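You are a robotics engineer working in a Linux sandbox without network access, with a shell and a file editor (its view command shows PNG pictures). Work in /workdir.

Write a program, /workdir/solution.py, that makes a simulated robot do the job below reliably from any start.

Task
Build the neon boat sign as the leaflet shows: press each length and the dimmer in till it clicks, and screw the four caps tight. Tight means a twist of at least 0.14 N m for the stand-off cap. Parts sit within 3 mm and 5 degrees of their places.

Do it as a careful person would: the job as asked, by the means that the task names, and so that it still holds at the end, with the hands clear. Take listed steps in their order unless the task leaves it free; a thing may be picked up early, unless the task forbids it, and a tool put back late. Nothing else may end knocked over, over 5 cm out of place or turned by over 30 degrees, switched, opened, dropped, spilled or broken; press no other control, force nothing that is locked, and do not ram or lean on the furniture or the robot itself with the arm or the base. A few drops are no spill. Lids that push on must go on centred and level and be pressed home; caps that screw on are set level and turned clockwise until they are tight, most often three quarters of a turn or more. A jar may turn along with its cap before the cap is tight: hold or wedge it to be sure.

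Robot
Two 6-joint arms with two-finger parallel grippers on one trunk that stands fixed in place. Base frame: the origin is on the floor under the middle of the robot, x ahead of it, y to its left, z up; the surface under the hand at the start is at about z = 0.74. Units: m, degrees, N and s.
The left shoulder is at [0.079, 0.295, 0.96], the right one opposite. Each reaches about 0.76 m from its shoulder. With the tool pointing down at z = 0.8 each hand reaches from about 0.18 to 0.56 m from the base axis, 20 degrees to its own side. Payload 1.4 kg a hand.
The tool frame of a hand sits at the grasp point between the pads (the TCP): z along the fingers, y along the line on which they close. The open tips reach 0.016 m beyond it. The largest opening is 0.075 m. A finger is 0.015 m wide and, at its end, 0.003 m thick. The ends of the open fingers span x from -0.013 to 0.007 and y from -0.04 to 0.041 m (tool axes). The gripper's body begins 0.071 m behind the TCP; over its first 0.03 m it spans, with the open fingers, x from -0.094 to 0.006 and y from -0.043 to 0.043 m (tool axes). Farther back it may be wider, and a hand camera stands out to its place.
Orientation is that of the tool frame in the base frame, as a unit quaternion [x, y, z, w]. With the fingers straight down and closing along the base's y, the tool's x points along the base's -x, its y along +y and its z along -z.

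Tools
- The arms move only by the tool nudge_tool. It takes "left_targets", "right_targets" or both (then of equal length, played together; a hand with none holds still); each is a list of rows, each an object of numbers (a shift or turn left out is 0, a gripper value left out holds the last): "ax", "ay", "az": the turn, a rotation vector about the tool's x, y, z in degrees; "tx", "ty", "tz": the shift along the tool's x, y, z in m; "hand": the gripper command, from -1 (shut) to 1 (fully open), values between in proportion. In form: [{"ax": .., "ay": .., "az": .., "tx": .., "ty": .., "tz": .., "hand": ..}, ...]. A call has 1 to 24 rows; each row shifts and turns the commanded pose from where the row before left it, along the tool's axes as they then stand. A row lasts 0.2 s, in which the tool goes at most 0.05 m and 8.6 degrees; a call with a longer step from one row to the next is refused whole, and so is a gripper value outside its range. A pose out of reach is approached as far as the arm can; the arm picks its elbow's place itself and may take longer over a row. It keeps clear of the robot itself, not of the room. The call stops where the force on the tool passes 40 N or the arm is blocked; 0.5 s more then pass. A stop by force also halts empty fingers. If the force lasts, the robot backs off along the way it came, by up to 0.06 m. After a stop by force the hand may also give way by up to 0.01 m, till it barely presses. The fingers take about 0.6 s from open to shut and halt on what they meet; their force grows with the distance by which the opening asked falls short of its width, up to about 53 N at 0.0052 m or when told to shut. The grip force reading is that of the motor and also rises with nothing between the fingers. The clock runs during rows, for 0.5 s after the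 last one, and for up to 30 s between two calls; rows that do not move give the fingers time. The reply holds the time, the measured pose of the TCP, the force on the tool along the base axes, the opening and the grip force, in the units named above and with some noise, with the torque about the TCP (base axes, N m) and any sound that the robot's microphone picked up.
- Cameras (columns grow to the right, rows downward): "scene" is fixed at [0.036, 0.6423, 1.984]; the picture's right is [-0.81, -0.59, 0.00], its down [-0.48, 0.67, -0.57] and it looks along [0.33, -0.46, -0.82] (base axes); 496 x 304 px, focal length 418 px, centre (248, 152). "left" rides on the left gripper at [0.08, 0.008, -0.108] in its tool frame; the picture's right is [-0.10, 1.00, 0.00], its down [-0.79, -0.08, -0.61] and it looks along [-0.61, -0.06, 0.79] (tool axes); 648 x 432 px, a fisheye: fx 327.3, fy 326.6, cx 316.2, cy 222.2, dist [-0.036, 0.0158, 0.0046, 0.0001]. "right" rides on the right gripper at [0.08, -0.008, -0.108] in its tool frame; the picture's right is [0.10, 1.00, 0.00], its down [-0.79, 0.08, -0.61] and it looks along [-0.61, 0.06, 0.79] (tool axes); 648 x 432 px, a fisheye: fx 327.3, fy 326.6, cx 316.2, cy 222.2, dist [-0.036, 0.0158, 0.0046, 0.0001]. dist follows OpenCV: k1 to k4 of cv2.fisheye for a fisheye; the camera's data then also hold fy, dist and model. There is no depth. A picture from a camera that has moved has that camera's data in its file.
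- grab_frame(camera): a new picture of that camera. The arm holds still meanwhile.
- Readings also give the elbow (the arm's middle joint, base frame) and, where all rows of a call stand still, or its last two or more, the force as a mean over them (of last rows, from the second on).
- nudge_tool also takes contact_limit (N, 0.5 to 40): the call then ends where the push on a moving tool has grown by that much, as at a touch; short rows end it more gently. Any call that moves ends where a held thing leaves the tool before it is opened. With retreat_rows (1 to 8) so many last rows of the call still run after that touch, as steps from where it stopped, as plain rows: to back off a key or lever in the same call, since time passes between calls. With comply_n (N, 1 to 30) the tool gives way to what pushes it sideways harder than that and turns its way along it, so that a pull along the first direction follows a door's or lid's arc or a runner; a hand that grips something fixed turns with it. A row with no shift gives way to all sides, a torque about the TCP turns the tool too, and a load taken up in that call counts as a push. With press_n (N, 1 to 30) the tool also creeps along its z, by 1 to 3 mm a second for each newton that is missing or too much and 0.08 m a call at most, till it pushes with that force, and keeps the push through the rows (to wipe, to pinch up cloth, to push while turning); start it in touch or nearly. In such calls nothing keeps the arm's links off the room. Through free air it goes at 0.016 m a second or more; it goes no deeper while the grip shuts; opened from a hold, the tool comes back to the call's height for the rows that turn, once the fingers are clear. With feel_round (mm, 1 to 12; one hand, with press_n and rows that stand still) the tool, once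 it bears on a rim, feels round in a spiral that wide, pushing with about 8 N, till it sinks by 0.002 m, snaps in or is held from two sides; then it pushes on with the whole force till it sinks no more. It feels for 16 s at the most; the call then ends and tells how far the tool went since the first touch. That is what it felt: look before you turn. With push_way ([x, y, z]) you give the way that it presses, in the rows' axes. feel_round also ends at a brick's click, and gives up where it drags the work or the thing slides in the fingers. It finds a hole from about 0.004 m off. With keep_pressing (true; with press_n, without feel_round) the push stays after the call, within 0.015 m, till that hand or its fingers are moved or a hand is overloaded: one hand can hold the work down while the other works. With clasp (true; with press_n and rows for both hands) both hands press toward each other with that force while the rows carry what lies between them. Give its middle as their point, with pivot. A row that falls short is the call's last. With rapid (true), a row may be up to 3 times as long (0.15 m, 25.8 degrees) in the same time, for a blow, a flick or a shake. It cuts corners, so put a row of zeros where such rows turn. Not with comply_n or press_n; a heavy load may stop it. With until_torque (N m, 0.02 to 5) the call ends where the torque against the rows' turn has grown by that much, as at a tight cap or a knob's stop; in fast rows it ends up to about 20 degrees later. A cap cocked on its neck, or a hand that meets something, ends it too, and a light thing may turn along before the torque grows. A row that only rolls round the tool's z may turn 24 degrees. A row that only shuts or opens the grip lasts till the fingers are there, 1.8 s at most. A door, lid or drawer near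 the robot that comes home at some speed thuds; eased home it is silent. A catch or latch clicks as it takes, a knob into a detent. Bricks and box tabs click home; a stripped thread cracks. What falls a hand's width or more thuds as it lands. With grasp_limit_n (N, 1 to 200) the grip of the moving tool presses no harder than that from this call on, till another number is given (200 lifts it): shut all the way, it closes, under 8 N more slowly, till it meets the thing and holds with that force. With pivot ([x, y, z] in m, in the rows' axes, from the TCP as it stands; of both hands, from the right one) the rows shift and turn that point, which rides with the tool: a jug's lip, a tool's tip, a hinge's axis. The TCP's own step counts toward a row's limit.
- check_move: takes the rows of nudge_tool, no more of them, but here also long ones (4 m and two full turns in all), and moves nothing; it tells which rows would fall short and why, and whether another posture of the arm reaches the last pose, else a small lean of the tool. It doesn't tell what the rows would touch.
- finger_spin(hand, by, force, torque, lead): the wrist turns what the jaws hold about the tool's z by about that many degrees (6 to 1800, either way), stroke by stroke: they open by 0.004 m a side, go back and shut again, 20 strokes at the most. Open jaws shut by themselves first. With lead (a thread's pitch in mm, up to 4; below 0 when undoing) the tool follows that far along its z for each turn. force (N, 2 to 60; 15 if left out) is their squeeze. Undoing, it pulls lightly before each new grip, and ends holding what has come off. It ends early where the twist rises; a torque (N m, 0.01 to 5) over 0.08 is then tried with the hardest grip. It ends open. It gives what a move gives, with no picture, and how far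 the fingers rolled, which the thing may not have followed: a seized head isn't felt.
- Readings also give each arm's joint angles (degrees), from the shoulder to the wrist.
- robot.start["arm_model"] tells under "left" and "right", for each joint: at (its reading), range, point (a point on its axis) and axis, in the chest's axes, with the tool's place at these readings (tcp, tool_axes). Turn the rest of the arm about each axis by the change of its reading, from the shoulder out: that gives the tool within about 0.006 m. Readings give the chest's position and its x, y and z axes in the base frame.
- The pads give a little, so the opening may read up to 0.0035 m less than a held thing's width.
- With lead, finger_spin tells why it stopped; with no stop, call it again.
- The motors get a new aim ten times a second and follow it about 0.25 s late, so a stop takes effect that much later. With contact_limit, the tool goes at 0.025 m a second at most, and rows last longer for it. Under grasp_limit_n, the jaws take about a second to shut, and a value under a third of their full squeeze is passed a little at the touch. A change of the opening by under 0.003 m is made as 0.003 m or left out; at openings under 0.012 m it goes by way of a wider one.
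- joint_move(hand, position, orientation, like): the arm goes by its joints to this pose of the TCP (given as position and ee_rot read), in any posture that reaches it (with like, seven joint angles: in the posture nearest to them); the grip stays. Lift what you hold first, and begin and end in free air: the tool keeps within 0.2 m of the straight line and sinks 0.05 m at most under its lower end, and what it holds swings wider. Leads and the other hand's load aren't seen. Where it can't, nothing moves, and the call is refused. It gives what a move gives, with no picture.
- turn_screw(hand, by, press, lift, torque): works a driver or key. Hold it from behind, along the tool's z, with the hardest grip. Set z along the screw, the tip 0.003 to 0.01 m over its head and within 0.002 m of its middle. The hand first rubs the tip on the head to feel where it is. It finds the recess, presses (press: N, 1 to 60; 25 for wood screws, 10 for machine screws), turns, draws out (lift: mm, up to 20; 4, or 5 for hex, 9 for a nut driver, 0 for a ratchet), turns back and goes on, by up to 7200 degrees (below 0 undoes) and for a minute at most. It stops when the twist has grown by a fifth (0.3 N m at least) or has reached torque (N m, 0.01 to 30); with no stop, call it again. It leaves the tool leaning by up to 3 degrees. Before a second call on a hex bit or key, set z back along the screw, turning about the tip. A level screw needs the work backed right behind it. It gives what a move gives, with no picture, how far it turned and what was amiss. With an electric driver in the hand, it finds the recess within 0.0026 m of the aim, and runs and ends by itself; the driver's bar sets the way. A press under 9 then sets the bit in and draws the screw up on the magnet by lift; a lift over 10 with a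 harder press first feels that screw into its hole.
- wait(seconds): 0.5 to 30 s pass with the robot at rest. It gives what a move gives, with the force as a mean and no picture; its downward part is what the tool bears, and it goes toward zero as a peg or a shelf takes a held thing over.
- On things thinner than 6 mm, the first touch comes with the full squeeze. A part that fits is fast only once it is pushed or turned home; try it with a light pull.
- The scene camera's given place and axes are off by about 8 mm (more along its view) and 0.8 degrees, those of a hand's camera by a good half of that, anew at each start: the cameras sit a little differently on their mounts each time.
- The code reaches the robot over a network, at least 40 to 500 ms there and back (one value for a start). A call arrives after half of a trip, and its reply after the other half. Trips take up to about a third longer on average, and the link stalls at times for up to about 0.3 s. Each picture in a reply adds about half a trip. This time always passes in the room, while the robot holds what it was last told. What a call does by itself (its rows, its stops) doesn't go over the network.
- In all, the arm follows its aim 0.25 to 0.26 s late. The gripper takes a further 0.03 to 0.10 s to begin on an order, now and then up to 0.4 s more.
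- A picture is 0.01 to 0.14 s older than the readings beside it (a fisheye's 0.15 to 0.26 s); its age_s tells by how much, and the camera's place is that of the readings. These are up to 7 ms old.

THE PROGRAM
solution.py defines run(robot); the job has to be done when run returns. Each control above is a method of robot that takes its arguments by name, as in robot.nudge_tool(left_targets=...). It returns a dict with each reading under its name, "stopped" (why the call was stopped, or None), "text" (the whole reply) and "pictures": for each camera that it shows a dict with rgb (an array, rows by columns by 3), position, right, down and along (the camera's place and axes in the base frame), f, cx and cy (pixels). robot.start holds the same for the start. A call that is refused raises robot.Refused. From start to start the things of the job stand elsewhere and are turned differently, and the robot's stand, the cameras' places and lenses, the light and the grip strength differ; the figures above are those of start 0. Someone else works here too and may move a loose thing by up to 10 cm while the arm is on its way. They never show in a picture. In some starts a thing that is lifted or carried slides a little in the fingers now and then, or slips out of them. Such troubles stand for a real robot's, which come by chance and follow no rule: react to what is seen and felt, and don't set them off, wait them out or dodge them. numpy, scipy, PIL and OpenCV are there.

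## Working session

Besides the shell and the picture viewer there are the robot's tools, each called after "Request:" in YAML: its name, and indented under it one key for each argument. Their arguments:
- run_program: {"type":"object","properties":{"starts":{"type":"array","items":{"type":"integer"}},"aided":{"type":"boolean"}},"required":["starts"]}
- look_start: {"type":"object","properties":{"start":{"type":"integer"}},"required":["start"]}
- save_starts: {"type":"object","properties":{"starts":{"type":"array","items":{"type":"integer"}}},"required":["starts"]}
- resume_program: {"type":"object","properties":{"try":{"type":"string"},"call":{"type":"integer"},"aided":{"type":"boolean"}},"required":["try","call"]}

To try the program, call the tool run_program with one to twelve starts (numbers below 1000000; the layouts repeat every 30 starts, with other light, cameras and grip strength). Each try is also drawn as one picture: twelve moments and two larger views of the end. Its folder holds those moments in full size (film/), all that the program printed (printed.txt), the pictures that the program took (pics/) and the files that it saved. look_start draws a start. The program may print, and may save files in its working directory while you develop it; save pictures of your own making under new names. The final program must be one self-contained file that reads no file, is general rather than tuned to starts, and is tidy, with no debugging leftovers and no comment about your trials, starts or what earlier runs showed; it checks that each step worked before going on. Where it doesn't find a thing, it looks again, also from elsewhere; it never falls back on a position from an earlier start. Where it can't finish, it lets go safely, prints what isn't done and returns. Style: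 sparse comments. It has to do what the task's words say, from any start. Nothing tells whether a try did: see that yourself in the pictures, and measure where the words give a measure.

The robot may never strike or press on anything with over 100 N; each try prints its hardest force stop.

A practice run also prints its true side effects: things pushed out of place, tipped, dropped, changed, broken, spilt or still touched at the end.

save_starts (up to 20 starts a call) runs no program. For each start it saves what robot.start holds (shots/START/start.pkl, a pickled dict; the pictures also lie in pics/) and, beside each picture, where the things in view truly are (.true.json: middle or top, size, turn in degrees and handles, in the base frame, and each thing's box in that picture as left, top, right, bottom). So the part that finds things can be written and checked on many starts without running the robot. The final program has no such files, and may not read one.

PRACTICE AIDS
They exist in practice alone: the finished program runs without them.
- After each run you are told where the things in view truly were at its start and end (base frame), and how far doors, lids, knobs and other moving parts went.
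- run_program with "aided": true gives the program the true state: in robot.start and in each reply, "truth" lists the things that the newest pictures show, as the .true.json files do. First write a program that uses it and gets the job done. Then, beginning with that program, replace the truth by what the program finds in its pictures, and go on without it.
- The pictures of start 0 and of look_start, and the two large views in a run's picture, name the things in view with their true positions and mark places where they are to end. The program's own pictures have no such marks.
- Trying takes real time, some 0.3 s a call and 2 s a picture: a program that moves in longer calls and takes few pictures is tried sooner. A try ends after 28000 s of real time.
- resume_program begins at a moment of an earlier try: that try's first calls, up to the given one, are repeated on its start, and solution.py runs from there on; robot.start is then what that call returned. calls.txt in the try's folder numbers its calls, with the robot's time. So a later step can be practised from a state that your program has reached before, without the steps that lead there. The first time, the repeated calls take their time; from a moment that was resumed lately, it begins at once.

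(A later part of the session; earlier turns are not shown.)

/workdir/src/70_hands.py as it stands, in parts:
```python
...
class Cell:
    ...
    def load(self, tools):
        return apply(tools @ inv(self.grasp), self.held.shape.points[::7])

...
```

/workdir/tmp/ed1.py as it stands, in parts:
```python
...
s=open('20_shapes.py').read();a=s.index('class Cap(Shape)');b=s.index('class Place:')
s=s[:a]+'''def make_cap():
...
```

View /workdir/tmp/m.png

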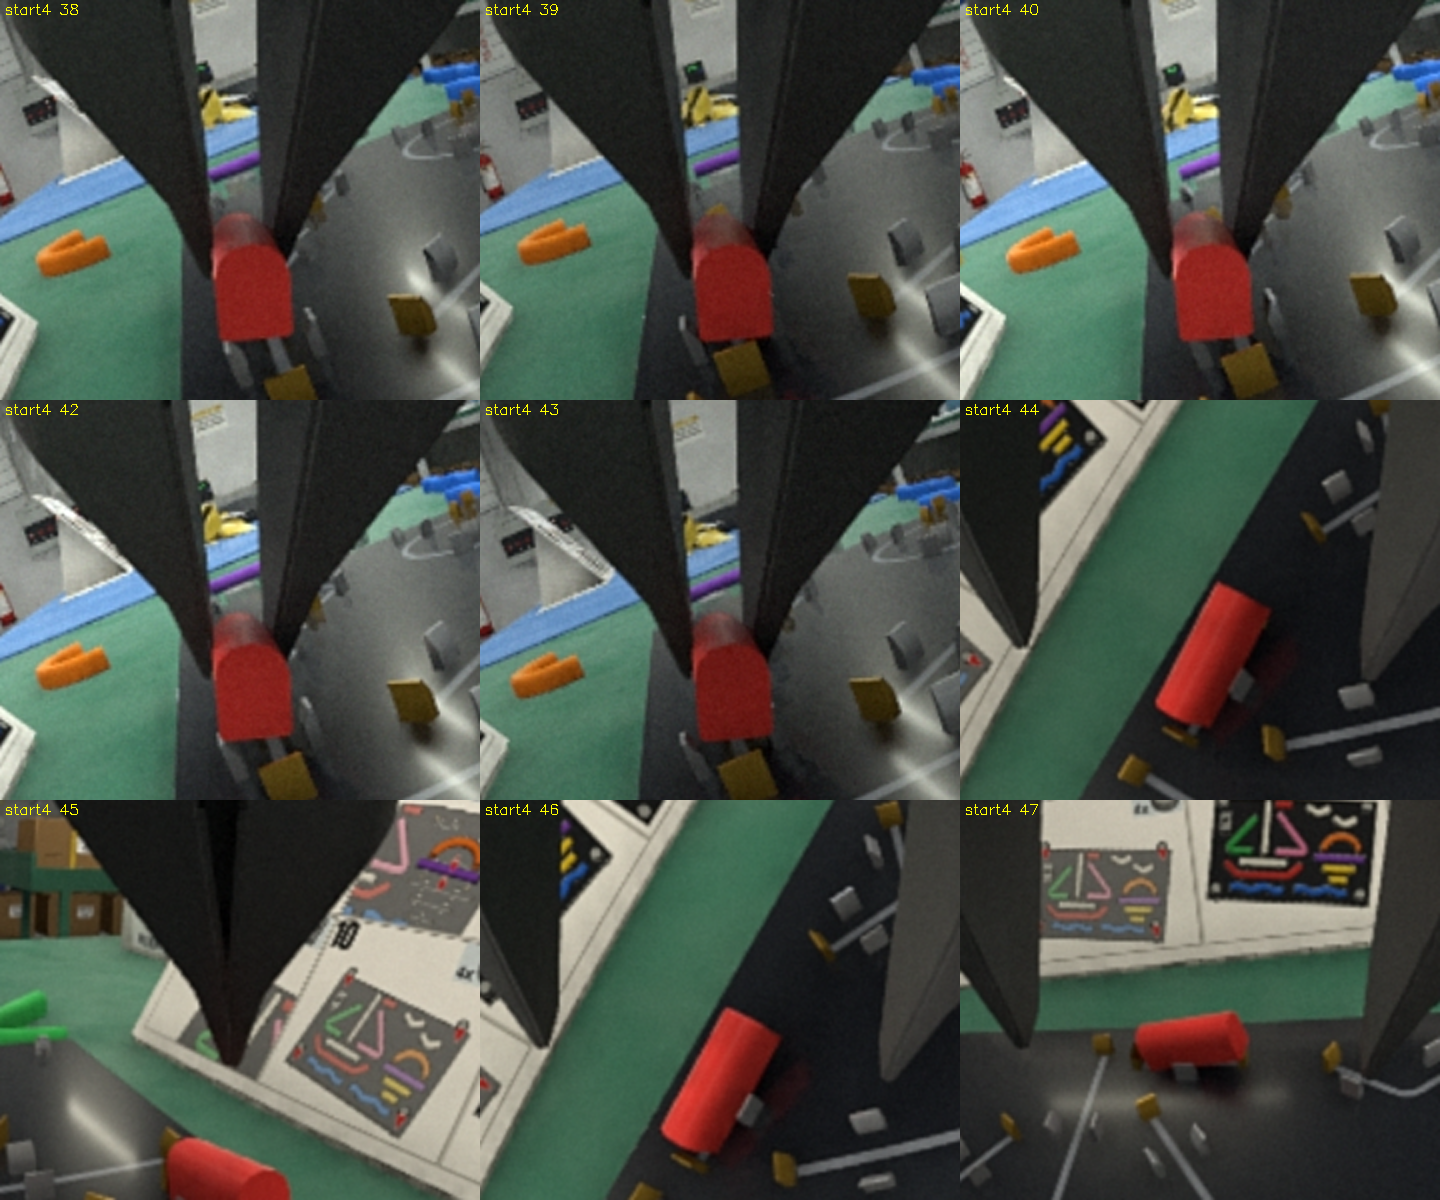

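```bash
cd /workdir; cat > tmp/bl4.py <<'E'
import pickle,numpy as np
np.set_printoptions(precision=1,suppress=True,linewidth=200)
out=pickle.load(open('/workdir/tmp/bl.pkl','rb'))
for o in out:
    if int(o[0][:3])<29 or o[3]!='B' or o[8]>25: continue
    L=(o[12]-o[12][0])[:,1];L=L+(o[12][0]-o[13])[1]
    r=o[4];x=np.interp(10.0,L[:L.argmax()+1],np.arange(L.argmax()+1))
    print(o[0],o[1],'stop row',r,'cross %.1f'%x,'delay rows %.1f'%(r-x),'t %.1f'%o[9],L[max(r-4,0):r+2],o[11])
E
python3 tmp/bl4.py; grep -h -B1 -A3 "passed its limit" runs/030_start{4,19,22}/log.txt | cut -c1-220; python3 - <<'E'
import pickle,glob,numpy as np
for d in sorted(glob.glob('/workdir/runs/026_*/calls.pkl')):
    shots,calls=pickle.load(open(d,'rb'))
    b=[x['centre']+[x['yaw']] for s in shots if s['truth'] for x in (s['truth']['things'] if isinstance(s['truth'],dict) else s['truth']) if 'board' in x['name']]
    if b: b=np.array(b);print(d.split('/')[3],b[0],np.ptp(b,axis=0).round(3))
E
```

```text
029_start0 141 stop row 10 cross 5.6 delay rows 4.4 t 2.8 [10.4 11.5 12.6 13.7 14.8 14.8] False
029_start0 255 stop row 9 cross 4.7 delay rows 4.3 t 2.6 [10.5 11.8 13.2 14.6 14.6 14.6] False
029_start11 181 stop row 9 cross 5.1 delay rows 3.9 t 2.4 [ 9.9 11.1 12.3 13.5 14.7 14.7] False
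029_start13 175 stop row 11 cross 5.9 delay rows 5.1 t 2.7 [11.3 12.5 13.6 13.6 13.6 13.6] False
029_start13 189 stop row 8 cross 4.0 delay rows 4.0 t 2.3 [10.  11.7 13.4 13.4 13.4 13.4] False
029_start13 201 stop row 9 cross 4.5 delay rows 4.5 t 2.2 [10.7 12.1 13.5 14.8 14.8 14.8] False
029_start13 216 stop row 9 cross 5.5 delay rows 3.5 t 2.4 [ 9.4 10.7 12.  13.3 13.3 13.3] False
029_start13 230 stop row 8 cross 5.0 delay rows 3.0 t 2.2 [ 8.7 10.  11.4 12.7 14.1 14.1] False
029_start17 155 stop row 9 cross 5.8 delay rows 3.2 t 2.5 [ 9.  10.3 11.6 12.9 14.2 14.2] False
029_start17 168 stop row 8 cross 5.1 delay rows 2.9 t 2.3 [ 8.5  9.9 11.3 12.7 14.1 14.1] False
029_start17 234 stop row 10 cross 5.8 delay rows 4.2 t 2.7 [10.3 11.5 12.7 14.  14.  14. ] False
029_start4 135 stop row 10 cross 5.6 delay rows 4.4 t 2.7 [10.5 11.8 13.  14.2 14.2 14.2] False
029_start4 150 stop row 9 cross 4.1 delay rows 4.9 t 2.3 [11.2 12.7 14.2 14.2 14.2 14.2] False
029_start4 164 stop row 10 cross 4.0 delay rows 6.0 t 2.4 [12.6 14.  15.3 15.3 15.3 15.3] False
029_start4 177 stop row 10 cross 4.8 delay rows 5.2 t 2.5 [11.5 12.7 13.9 13.9 13.9 13.9] False
029_start4 189 stop row 9 cross 4.4 delay rows 4.6 t 2.4 [10.8 12.1 13.4 14.7 14.7 14.7] False
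029_start4 203 stop row 9 cross 5.9 delay rows 3.1 t 2.3 [ 8.6 10.2 11.8 13.4 13.4 13.4] False
029_start4 214 stop row 10 cross 6.8 delay rows 3.2 t 2.6 [ 9.1 10.2 10.2 10.2 10.2  7.9] False
029_start7 113 stop row 9 cross 5.7 delay rows 3.3 t 2.4 [ 9.1 10.4 11.6 12.9 14.1 14.1] False
029_start7 126 stop row 9 cross 5.3 delay rows 3.7 t 2.2 [ 9.6 10.9 12.2 13.6 13.6 13.6] True
030_start0 209 stop row 9 cross 4.9 delay rows 4.1 t 2.7 [10.2 11.6 13.  14.4 14.4 14.4] False
030_start0 222 stop row 9 cross 5.2 delay rows 3.8 t 2.6 [ 9.8 11.  12.2 13.5 14.7 14.7] False
030_start11 85 stop row 10 cross 5.9 delay rows 4.1 t 2.4 [10.1 11.3 12.4 13.5 14.6 14.6] False
030_start11 116 stop row 9 cross 5.2 delay rows 3.8 t 2.4 [ 9.7 11.  12.3 13.6 14.9 14.9] False
030_start11 147 stop row 9 cross 6.5 delay rows 2.5 t 2.4 [ 8.3  9.4 10.6 11.8 12.9 14.1] False
030_start11 206 stop row 9 cross 4.8 delay rows 4.2 t 2.5 [10.2 11.4 12.6 13.7 14.9 16.1] False
030_start13 87 stop row 9 cross 4.8 delay rows 4.2 t 2.3 [10.3 11.6 13.  14.4 14.4 14.4] False
030_start17 262 stop row 9 cross 5.6 delay rows 3.4 t 2.4 [ 9.3 10.5 11.8 13.1 14.3 14.3] False
030_start17 279 stop row 10 cross 5.1 delay rows 4.9 t 2.6 [11.2 12.7 14.1 14.1 14.1 14.1] True
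030_start4 112 stop row 9 cross 4.4 delay rows 4.6 t 2.4 [10.8 12.1 13.5 14.9 14.9 14.9] False
030_start4 123 stop row 10 cross 5.0 delay rows 5.0 t 2.5 [11.1 12.3 13.4 14.6 14.6 14.6] False
030_start5 90 stop row 10 cross 6.2 delay rows 3.8 t 2.4 [ 9.8 11.  12.2 12.2 12.2 12.2] False
030_start7 86 stop row 10 cross 5.8 delay rows 4.2 t 2.4 [10.2 11.5 12.7 14.  14.  14. ] False
030_start7 104 stop row 9 cross 5.2 delay rows 3.8 t 2.3 [ 9.8 11.1 12.4 13.7 13.7 13.7] False
030_start7 121 stop row 9 cross 6.1 delay rows 2.9 t 2.4 [ 8.4  9.8 11.3 12.7 12.7 12.7] False
030_start7 137 stop row 9 cross 5.2 delay rows 3.8 t 2.2 [ 9.7 11.  12.4 13.7 13.7 13.7] True
  touch [-1.28  1.82  2.8 ] F [-2.3 -1.4  3. ]
  #137 nudge_tool: stopped in row 5 (right hand): the force on the tool passed its limit at 40 N (the readings are from after the stop); the commanded pose is now the measured one
  PRESSED pennant False
TROUBLE the pennant does not click 
checkpoint c140 call 140 t 242.3
--
  UNSETTLED [-0.51  0.2   1.22 -2.22 -0.02  0.2 ]
  #137 nudge_tool: stopped in row 4 (right hand): the force on the tool passed its limit at 40 N (the readings are from after the stop); the commanded pose is now the measured one
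TROUBLE stopped in row 4 (right hand): the force on the tool passed its limit at 40 N (the readings are from after the stop); the commanded pose is now the measured one 
checkpoint c141 call 141 t 307.0
MOVE horizon right cost 6.0 rake [ 0.05 -0.04] from [ 0.73 -0.48  0.74] to [ 0.11 -0.02] hold [ 9.41 16.82 17.07] tilt 51 t 307.0 call 141
  ways [23.8, 6.8, 13.6]
--
  drag miss [  0.7  -17.73   4.5 ] tip z 10.5 F [-2.8  1.2 12.8]
  #118 nudge_tool: stopped in row 2 (left hand): the force on the tool passed its limit at 40 N (the readings are from after the stop); the commanded pose is now the measured one
TROUBLE stopped in row 2 (left hand): the force on the tool passed its limit at 40 N (the readings are from after the stop); the commanded pose is now the measured one 
LOST rolled
checkpoint c122 call 122 t 263.1
  FOOT 44 eye [ -1.93 121.69 135.88] [0.7, 5.8] False
026_start1 [ 3.94e-01 -1.70e-01  7.58e-01 -1.74e+02] [0.002 0.002 0.    1.   ]
026_start10 [  0.487  -0.135   0.758 -89.   ] [0.    0.001 0.    0.   ]
026_start11 [ 5.32e-01  1.30e-02  7.58e-01 -9.30e+01] [0.004 0.003 0.    2.   ]
026_start17 [ 5.09e-01 -3.80e-02  7.58e-01 -8.90e+01] [0.004 0.003 0.    1.   ]
026_start20 [ 0.405 -0.137  0.758 85.   ] [0.001 0.001 0.    0.   ]
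026_start22 [  0.514  -0.169   0.758 -91.   ] [1.97e-01 2.14e-01 2.40e-02 8.60e+01]
026_start26 [  0.495  -0.1     0.758 -90.   ] [0. 0. 0. 0.]
026_start28 [ 3.76e-01 -1.90e-02  7.58e-01  9.90e+01] [0.001 0.001 0.    1.   ]
026_start5 [ 3.75e-01 -6.90e-02  7.58e-01 -1.75e+02] [0.    0.001 0.    0.   ]
026_start8 [  0.395  -0.1     0.758 -90.   ] [0. 0. 0. 0.]
```

```bash
cd /workdir; grep -v "^checkpoint" runs/030_start11/log.txt | sed -n '/MOVE pennant/,$p' | cut -c1-200 | head -100 | grep -v "  hold\|ways\|spot\|overlook"; grep -v "^checkpoint" runs/030_start0/log.txt | sed -n '/MOVE pennant/,$p' | cut -c1-200 | head -150 | grep -v "ways\|spot\|overlook\|search"
```

```text
MOVE pennant left cost 0.2 roll None from [0.52 0.41 0.74] to [-0.03  0.11] hold [-2.93 -0.57 29.72] tilt 14 t 99.5 call 55
  ROLLVAR 2 pennant left pitch -12 roll 8
  close 29 0.94 [ 0.66  1.    0.62 -0.03 -0.03 -0.15] open 0.013 z 0.1
  touch miss [-0.05 -0.35 -2.2 ] F [-4.8 -1.2  5.4]
  drag miss [ 1.34 -7.23 -9.73] tip z -2.1 F [3.6 0.9 7.5]
  ROLLED
MOVE pennant left cost 11.5 seat None from [0.53 0.41 0.74] to [-0.03  0.11] hold [19.31 -0.   17.8 ] tilt 47 t 116.4 call 67
  close 29 0.88 [-0.67  1.25 -1.82  0.03  0.07  0.11] open 0.033 z -1.2
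  grip miss [-0.06  0.25  1.12 -0.21  0.28  0.37]
  SLID [ 0.28  1.11 -3.44  0.51 -6.1  -1.86]
  board 31 84 0.63 [-1.27 -0.44 -0.73 -0.08 -0.02 -0.06] sd [0.63 0.27 0.23]
  board 32 84 0.64 [-0.08  0.03  0.04  0.01  0.01 -0.01] sd [0.64 0.26 0.23]
  hover miss [ 0.38  0.83 -0.77 -0.67  1.19  0.23] worst 1.3
  board 33 44 0.52 [-2.1  -0.06  0.19 -0.02 -0.04  0.06] sd [0.38 0.32 0.16]
  off [ 1.88  1.89  1.88 -1.96 -1.65 -1.8   0.65  1.34  1.  ] F [-2.6  1.4  1.7] [([0.642, 0.031, 0.783], 85.0, 25)]
    push 23 cost 1.9 slant [0.05 0.  ] F [ 5.  -0.4  5.9] lead [ 0.23 10.15  5.95 16.07 12.47 -2.57] moved [ 1.37  1.48 -4.88] w 11.1 []
  #85 nudge_tool: stopped in row 10 (left hand): the arm was blocked; the commanded pose is now the measured one
  PRESSED pennant False short 2.4
  board 34 23 0.38 [-4.93  2.29 -4.23 -0.6   1.31 -0.01] sd [1.82 0.44 0.45]
TROUBLE the board is not where it was 
  SLID [ 1.18 -0.69  2.69  4.48 -0.32 -1.12]
  put miss [-3.07  2.66 -0.18  0.26  1.65  0.68] F [-6.2  3.1  6.1]
MOVE pennant left cost 13.1 seat None from [0.52 0.24 0.74] to [-0.03  0.11] hold [-2.69 -0.   21.1 ] tilt 47 t 167.8 call 99
  close 29 0.88 [-0.08  0.61 -1.59  0.03  0.09 -0.03] open 0.033 z -0.9
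  grip miss [ 0.58  0.09 -0.47 -0.66  0.3  -0.07]
  board 41 124 0.73 [-1.09 -0.48 -0.15 -0.06  0.02 -0.18] sd [0.34 0.14 0.21]
  board 42 130 0.75 [ 0.08 -0.03 -0.13 -0.05 -0.1  -0.02] sd [0.33 0.14 0.21]
  hover miss [ 0.46  0.22 -0.03 -0.19  0.35 -1.16] worst 1.3
  board 43 95 0.74 [ 0.59 -0.67 -0.55 -0.08  0.04  0.02] sd [0.44 0.18 0.23]
  off [-0.72 -0.72 -0.72 -1.63 -2.11 -1.87  4.    4.33  4.16] F [1.9 0.8 2.5] [([0.642, 0.032, 0.783], 88.0, 23)]
    push 23 cost 1.8 slant [0.05 0.  ] F [ 3.  -0.6  5.6] lead [ 0.23 10.27  6.03 15.67  7.81 -3.06] moved [ 1.04 -0.85 -6.22] w 11.1 []
  #116 nudge_tool: stopped in row 9 (left hand): the arm was blocked; the commanded pose is now the measured one
  PRESSED pennant False short 0.0
  board 44 9 0.12 [-2.9   1.05  1.57 -0.05  1.11 -0.11] sd [1.54 1.5  0.5 ]
TROUBLE the board is not where it was 
  put miss [ 1.   -0.5   2.22  0.39  1.59  0.03] F [-3.1 -0.5  8. ]
MOVE pennant left cost 13.2 seat None from [0.51 0.24 0.74] to [-0.03  0.11] hold [19.31 -0.   17.8 ] tilt 47 t 218.4 call 130
  close 29 0.88 [-0.5  -0.28 -1.59  0.04  0.1  -0.19] open 0.033 z -1.0
  grip miss [ 1.13  0.08  0.64 -0.41 -0.25  0.11]
  SLID [ 0.87  1.28 -3.4   0.38 -7.11 -0.85]
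  board 51 88 0.65 [-1.27 -0.28 -0.39  0.13 -0.08 -0.19] sd [0.61 0.23 0.24]
  board 52 92 0.67 [-0.45 -1.39 -0.09 -0.32  0.07  0.04] sd [0.6  0.22 0.24]
  hover miss [ 0.51  0.15  0.66 -0.9  -0.2  -0.3 ] worst 0.6
  board 53 58 0.57 [-0.83  0.5   0.12  0.18 -0.05  0.1 ] sd [0.44 0.28 0.17]
  off [ 0.9   0.91  0.91 -1.55 -1.67 -1.61  3.18  3.84  3.51] F [-1.3  0.   1.7] [([0.642, 0.032, 0.785], 86.0, 24)]
    push 23 cost 1.8 slant [0.05 0.  ] F [ 5.4 -1.1  6.8] lead [ 0.23 10.15  5.92 15.51 12.82 -2.35] moved [ 0.52  1.56 -7.65] w 11.1 []
  #147 nudge_tool: stopped in row 9 (left hand): the arm was blocked; the commanded pose is now the measured one
  PRESSED pennant False short 2.2
  board 54 8 0.22 [-0.68 -3.16  1.03 -0.78  0.35 -0.61] sd [1.78 0.83 0.61]
TROUBLE the board is not where it was 
  put miss [-0.11  0.48  3.14  0.41  1.06  0.02] F [-2.7 -0.2  5.4]
MOVE pennant left cost 14.8 carry [0.34 0.19] from [0.54 0.24 0.74] to [-0.03  0.11] hold [-5.77 -0.   19.4 ] tilt 12 t 268.8 call 161
  close 33 1.00 [ 0.66  0.27 -0.17  0.    0.    0.31] open 0.033 z 0.6
  grip miss [ 1.09 -0.01  1.68 -0.02 -0.46 -0.05]
  put miss [ 2.26 -0.71 -0.93 -0.26 -0.64 -0.04] F [-1.3  1.5 10.6]
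MOVE pennant right cost 10.9 seat None from [0.34 0.19 0.74] to [-0.03  0.11] hold [-19.31   0.    17.8 ] tilt 47 t 294.8 call 177
  UNSETTLED [ 1.18 -2.47  5.3  -2.69 -0.36 -0.44]
  ADRIFT [ 1.19 -2.46  5.28 -2.72 -0.35 -0.44]
  close 29 0.88 [ 0.39 -4.04 -1.16  0.01 -0.08 -0.37] open 0.033 z -0.1
MOVE pennant left cost 6.3 carry [0.39 0.46] from [0.74 0.38 0.74] to [-0.03  0.11] hold [19.31  1.26 18.53] tilt 47 t 117.1 call 55
  close 32 0.97 [-1.46  0.16 -3.29 -0.01 -0.04  0.89] open 0.028 z -3.7
  grip miss [-2.64 -0.59  0.59 -0.14  0.61  0.04]
  hold 27 w 14.0 7 1.00 1.00 doubt 2 0 [-0.11 -0.08  0.5   0.22  0.27 -0.35]
  hold 28 w 13.7 7 1.00 1.00 doubt 1 0 [-0.07 -0.16  0.32  0.06 -0.16 -0.03]
  put miss [ 3.11  2.08  2.67  0.32 -0.37  0.06] F [-0.5  0.   7.5]
  FOOT 29 eye [ 15.36 120.47 134.22] [1.2, 10.7] False
  crease 0.33
MOVE pennant left cost 0.2 roll None from [0.39 0.45 0.74] to [-0.03  0.11] hold [-6.4  -0.71 28.75] tilt 8 t 149.3 call 72
  ROLLVAR 0 pennant left pitch 0 roll 8
  close 25 1.00 [-0.1  -0.9  -0.16  0.03 -0.02  0.01] open 0.013 z -1.0
  touch miss [-0.31 -1.1  -0.51] F [-1.8 -2.3  6.3]
  drag miss [ 2.7  -4.49 -6.72] tip z 0.0 F [0.7 0.  4.4]
TROUBLE the pennant rests on another side than expected 
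  FOOT 33 eye [ -16.43 -120.08  133.95] [1.1, 12.4] False
  crease 0.30
MOVE pennant left cost 2.4 roll None from [0.39 0.45 0.74] to [-0.03  0.11] hold [ 0.66 -0.54 29.96] tilt 25 t 171.3 call 84
  ROLLVAR 1 pennant left pitch -24 roll 8
  close 33 1.00 [ 0.44  0.35 -0.9  -0.05 -0.04  0.04] open 0.013 z -1.5
  touch miss [ 0.29 -0.84 -0.16] F [-2.5 -0.6  6. ]
  drag miss [  1.12 -20.56   5.4 ] tip z 10.9 F [-3.8 -0.6 10.8]
  drag miss [  0.76 -20.55   5.56] tip z 10.7 F [ 2.5  4.8 10.2]
  drag miss [ 6.94  6.85 -6.11] tip z 0.4 F [0.4 1.9 6.3]
  ROLLED
MOVE pennant left cost 6.1 seat None from [0.38 0.44 0.74] to [-0.03  0.11] hold [19.31 -0.   17.8 ] tilt 47 t 191.9 call 96
  close 29 0.88 [-0.91 -0.03 -2.21  0.04  0.1  -0.12] open 0.033 z -1.8
  grip miss [ 0.95  0.94  0.28 -0.08  0.16 -0.22]
  hold 39 w 10.5 7 0.70 1.00 doubt 46 3 [ 0.14 -0.36 -1.08  0.39 -1.05  2.82]
  SLID [ 3.87  1.15 -1.77  2.28 -7.03  0.56]
  hold 40 w 10.5 17 0.94 1.00 doubt 22 9 [ 0.02 -0.59  0.02 -0.35 -0.09 -0.14]
  board 40 78 0.60 [-0.19  0.29 -1.28 -0.08  0.05  0.01] sd [0.71 0.23 0.25]
  hold 41 w 10.9 19 1.00 1.00 doubt 7 7 [ 0.03 -0.62 -0.03 -0.28  0.02  0.25]
  board 41 45 0.42 [-2.6  -0.19  0.47 -0.02  0.01 -0.19] sd [0.36 0.24 0.17]
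TROUBLE the board is not where it was 
  FOOT 45 eye [-11.13 118.42 134.84] [13.3, 14.2] False
  crease 0.49
MOVE pennant left cost 4.6 carry [0.42 0.41] from [ 0.47 -0.01  0.77] to [-0.03  0.11] hold [10.08 -0.   19.56] tilt 24 t 246.7 call 123
  UNSETTLED [ 0.1   0.24  0.14 -0.13 -0.18  1.67]
  close 66 1.00 [-2.61  0.02 -3.23 -0.47  2.04 -0.05] open 0.032 z 28.4
  grip miss [ 0.49 -0.17  0.49 -1.99 -0.52 -0.06]
  hold 48 w 13.7 9 1.00 1.00 doubt 7 1 [-0.76 -0.21  1.51  0.11  1.21  0.2 ]
  hold 49 w 13.7 9 1.00 1.00 doubt 4 0 [-0.84 -0.21  1.5   0.14  0.93  0.17]
  put miss [ 2.48  0.91  1.07  0.74 -0.46 -0.11] F [-1.6  1.  10. ]
  FOOT 50 eye [ 34.61 117.   132.41] [8.5, 17.5] False
  crease 0.39
MOVE pennant left cost 0.9 roll None from [0.42 0.41 0.74] to [-0.03  0.11] hold [ 0.66 -0.54 29.96] tilt 25 t 287.4 call 141
  ROLLVAR 2 pennant left pitch -24 roll 8
  close 33 1.00 [ 0.38  0.01 -0.08 -0.04 -0.05  0.09] open 0.013 z -0.7
  touch miss [ 0.98 -0.21 -0.85] F [-2.4 -2.4  6. ]
  drag miss [  1.27 -19.96   4.18] tip z 9.5 F [-3.1  1.  12.9]
  drag miss [  0.1  -17.41   4.91] tip z 10.0 F [-2.9  4.8 13.5]
  drag miss [ 7.27  6.26 -6.61] tip z -0.5 F [0.4 0.7 4.1]
  ROLLED
MOVE pennant left cost 8.4 seat None from [0.42 0.39 0.74] to [-0.03  0.11] hold [-7.43 -0.   18.51] tilt 41 t 308.1 call 153
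  close 33 1.00 [ 0.24 -0.11 -1.42  0.03  0.1   0.09] open 0.033 z -1.1
  grip miss [ 0.01  0.35 -0.7  -0.43  0.28  0.62]
  hold 56 w 10.5 17 0.94 0.94 doubt 18 17 [ 0.23  0.4  -0.51  0.03  0.54  0.1 ]
  hold 57 w 10.9 16 0.89 0.81 doubt 36 73 [ 0.3   0.28 -0.67 -0.16  0.44  0.45]
  board 57 155 0.76 [ 0.33 -0.38 -0.61 -0.08 -0.01 -0.21] sd [0.27 0.12 0.23]
  hold 58 w 10.9 15 0.83 0.83 doubt 58 55 [ 0.32  0.2  -0.73 -0.36  0.41  1.23]
  board 58 113 0.72 [-0.38 -0.13  0.21 -0.13 -0.06  0.04] sd [0.35 0.14 0.27]
  hover miss [-0.66  0.72 -2.39 -1.43  2.94 -0.01] worst 2.1
  hold 59 w 10.9 15 0.83 0.91 doubt 46 46 [ 0.38  0.22 -0.71 -0.29  0.46  0.26]
  board 59 112 0.72 [ 1.25 -0.31 -0.48  0.14  0.08 -0.1 ] sd [0.35 0.14 0.26]
  off [ 1.12  1.15  1.13 -0.36  0.34 -0.01  6.6   7.66  7.13] F [-0.7  0.8  4.1] [([0.606, -0.028, 0.785], 89.0, 18)]
  hold 60 w 10.9 16 0.89 0.89 doubt 35 34 [ 0.28  0.19 -0.75 -0.24  0.47  0.48]
  board 60 128 0.72 [-1.25  1.1   0.71  0.08  0.05  0.19] sd [0.31 0.12 0.24]
  hover miss [ 0.09 -0.2   1.19 -0.74  1.26 -1.47] worst 1.4
  hold 61 w 10.9 16 0.89 0.89 doubt 44 40 [ 0.23  0.22 -0.74 -0.17  0.47  0.63]
  board 61 116 0.75 [ 1.82 -2.43 -0.61 -0.2  -0.06 -0.32] sd [0.36 0.14 0.26]
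  off [2.17 2.19 2.18 1.59 0.42 1.01 7.03 7.4  7.21] F [ 1.5 -0.3  3.5] [([0.607, -0.029, 0.785], 91.0, 17)]
  hold 62 w 10.9 16 0.89 0.89 doubt 35 34 [ 0.27  0.18 -0.78 -0.15  0.49  0.62]
  board 62 133 0.73 [-1.87  2.09  0.63  0.09 -0.09  0.19] sd [0.31 0.13 0.26]
  hover miss [ 1.13  0.45  1.   -2.37  1.84 -1.09] worst 1.6
  hold 63 w 10.9 16 0.89 0.89 doubt 36 36 [ 0.3   0.22 -0.74 -0.2   0.47  0.56]
  board 63 114 0.75 [ 1.28 -0.54  0.53  0.12 -0.01 -0.06] sd [0.37 0.15 0.27]
  off [-1.57 -1.54 -1.56  2.93  2.24  2.59  7.5   8.74  8.12] F [-1.8  1.   2.3] [([0.609, -0.025, 0.786], 91.0, 19)]
  hold 64 w 10.9 17 0.94 0.89 doubt 22 35 [ 0.31  0.2  -0.92 -0.27  0.11  0.63]
  board 64 158 0.77 [-1.33  0.34 -0.59 -0.07  0.14  0.13] sd [0.28 0.12 0.24]
  hover miss [ 0.76  1.33  0.01 -1.44  2.63 -0.76] worst 1.5
  hold 65 w 10.9 16 0.89 0.89 doubt 36 35 [ 0.25  0.21 -0.72 -0.19  0.45  0.58]
  board 65 106 0.71 [ 0.32 -0.89 -0.54 -0.11 -0.07 -0.16] sd [0.38 0.15 0.27]
  off [1.29 1.3  1.29 2.18 1.66 1.92 7.01 7.68 7.35] F [-6.1  3.2  3.6] [([0.608, -0.028, 0.786], 90.0, 19)]
  hold 66 w 10.9 16 0.89 0.89 doubt 37 34 [ 0.26  0.2  -0.7  -0.28  0.44  0.64]
  board 66 130 0.78 [ 0.19  0.56  0.72  0.11 -0.02  0.01] sd [0.35 0.14 0.28]
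  hover miss [ 1.77  0.    3.27 -2.85  2.63 -0.2 ] worst 1.4
  hold 67 w 10.9 16 0.89 0.78 doubt 37 94 [ 0.28  0.25 -0.69 -0.1   0.43  0.56]
  board 67 116 0.72 [ 0.89 -0.8  -0.47 -0.07 -0.03 -0.03] sd [0.37 0.16 0.27]
  off [-4.03 -3.98 -4.   -0.79 -0.78 -0.79  5.3   7.13  6.22] F [-1.4  0.1  2.3] [([0.606, -0.023, 0.784], 90.0, 19)]
    push 23 cost 1.7 slant [ 0.05 -0.05] F [-9.6  5.4  3. ] lead [-0.19 10.01  5.85 14.55  2.23 -2.82] moved [-0.47  1.02 -4.44] w 10.9 []
  #209 nudge_tool: stopped in row 9 (left hand): the arm was blocked; the commanded pose is now the measured one
  PRESSED pennant False short 0.0
  hold 68 w 10.9 8 0.50 1.00 doubt 130 12 [ 0.11  0.28  0.03 -0.25 -0.1   1.45]
  SLID [  6.16   0.18   1.84   0.81 -13.82   0.62]
  board 68 106 0.74 [-1.61 -1.17 -3.07 -0.05  0.15  0.14] sd [0.38 0.16 0.26]
  off [-9.99 -8.42 -9.2   0.58 -2.29 -0.86 -1.32  8.79  3.73] F [-14.    6.9   1.3] [([0.605, -0.023, 0.781], 93.0, 22)]
  hold 69 w 10.9 16 0.94 1.00 doubt 20 3 [ 0.08 -0.14 -0.    0.07 -0.25 -0.47]
  board 69 59 0.57 [-0.49  1.91  2.67  0.16 -0.15 -0.08] sd [1.2  0.26 0.32]
  hover miss [ 0.74 -0.02  0.71 -0.13 -0.43 -0.02] worst 1.3
  hold 70 w 10.9 24 0.92 1.00 doubt 28 15 [ 0.26  0.12  0.01  0.17 -0.43 -0.77]
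  board 70 48 0.47 [ 0.38 -0.2  -0.06 -0.06  0.02  0.02] sd [1.34 0.25 0.32]
  off [ 4.1   4.1   4.1  -1.69 -1.52 -1.6   2.91  3.09  3.  ] F [-3.5  1.7  3.5] [([0.605, -0.034, 0.783], 88.0, 17)]
    push 23 cost 2.1 slant [ 0.05 -0.05] F [-6.3  2.2  8.3] lead [-0.19  9.95  5.84 16.27  6.17 -3.05] moved [ 0.32  1.52 -1.41] w 10.9 []
  #222 nudge_tool: stopped in row 9 (left hand): the arm was blocked; the commanded pose is now the measured one
  PRESSED pennant False short 0.0
  hold 71 w 10.9 25 0.96 1.00 doubt 20 12 [ 0.26  0.13 -0.02  0.05 -0.41 -0.87]
  board 71 47 0.47 [-1.38 -0.8  -1.3  -0.02 -0.14  0.08] sd [1.51 0.28 0.38]
  off [ 4.86  4.87  4.86 -2.23 -1.71 -1.97  3.71  3.58  3.65] F [-11.8   4.2   2.5] [([0.604, -0.033, 0.784], 88.0, 18)]
  end 424.7
  UNSETTLED [-0.09  1.51 -2.85  0.86  0.13 -0.92]
  ADRIFT [-0.11  1.54 -2.89  0.82  0.12 -0.9 ]
  board 72 121 0.98 [ 2.8   1.85 -0.15  0.02 -0.04 -0.3 ] sd [0.27 0.2  0.26]
  LIES 72 pennant 31 0.94 [ 8.52  8.09  8.3   0.54 -1.87 -0.67  1.32  6.3   3.81] [([0.607, -0.032, 0.78], 84.0, 16)]
TROUBLE the pennant does not lie in its place 
MOVE pennant left cost 17.9 carry [0.63 0.36] from [ 0.61 -0.04  0.77] to [-0.03  0.11] hold [-0.   -6.57 18.51] tilt 41 t 440.8 call 233
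```

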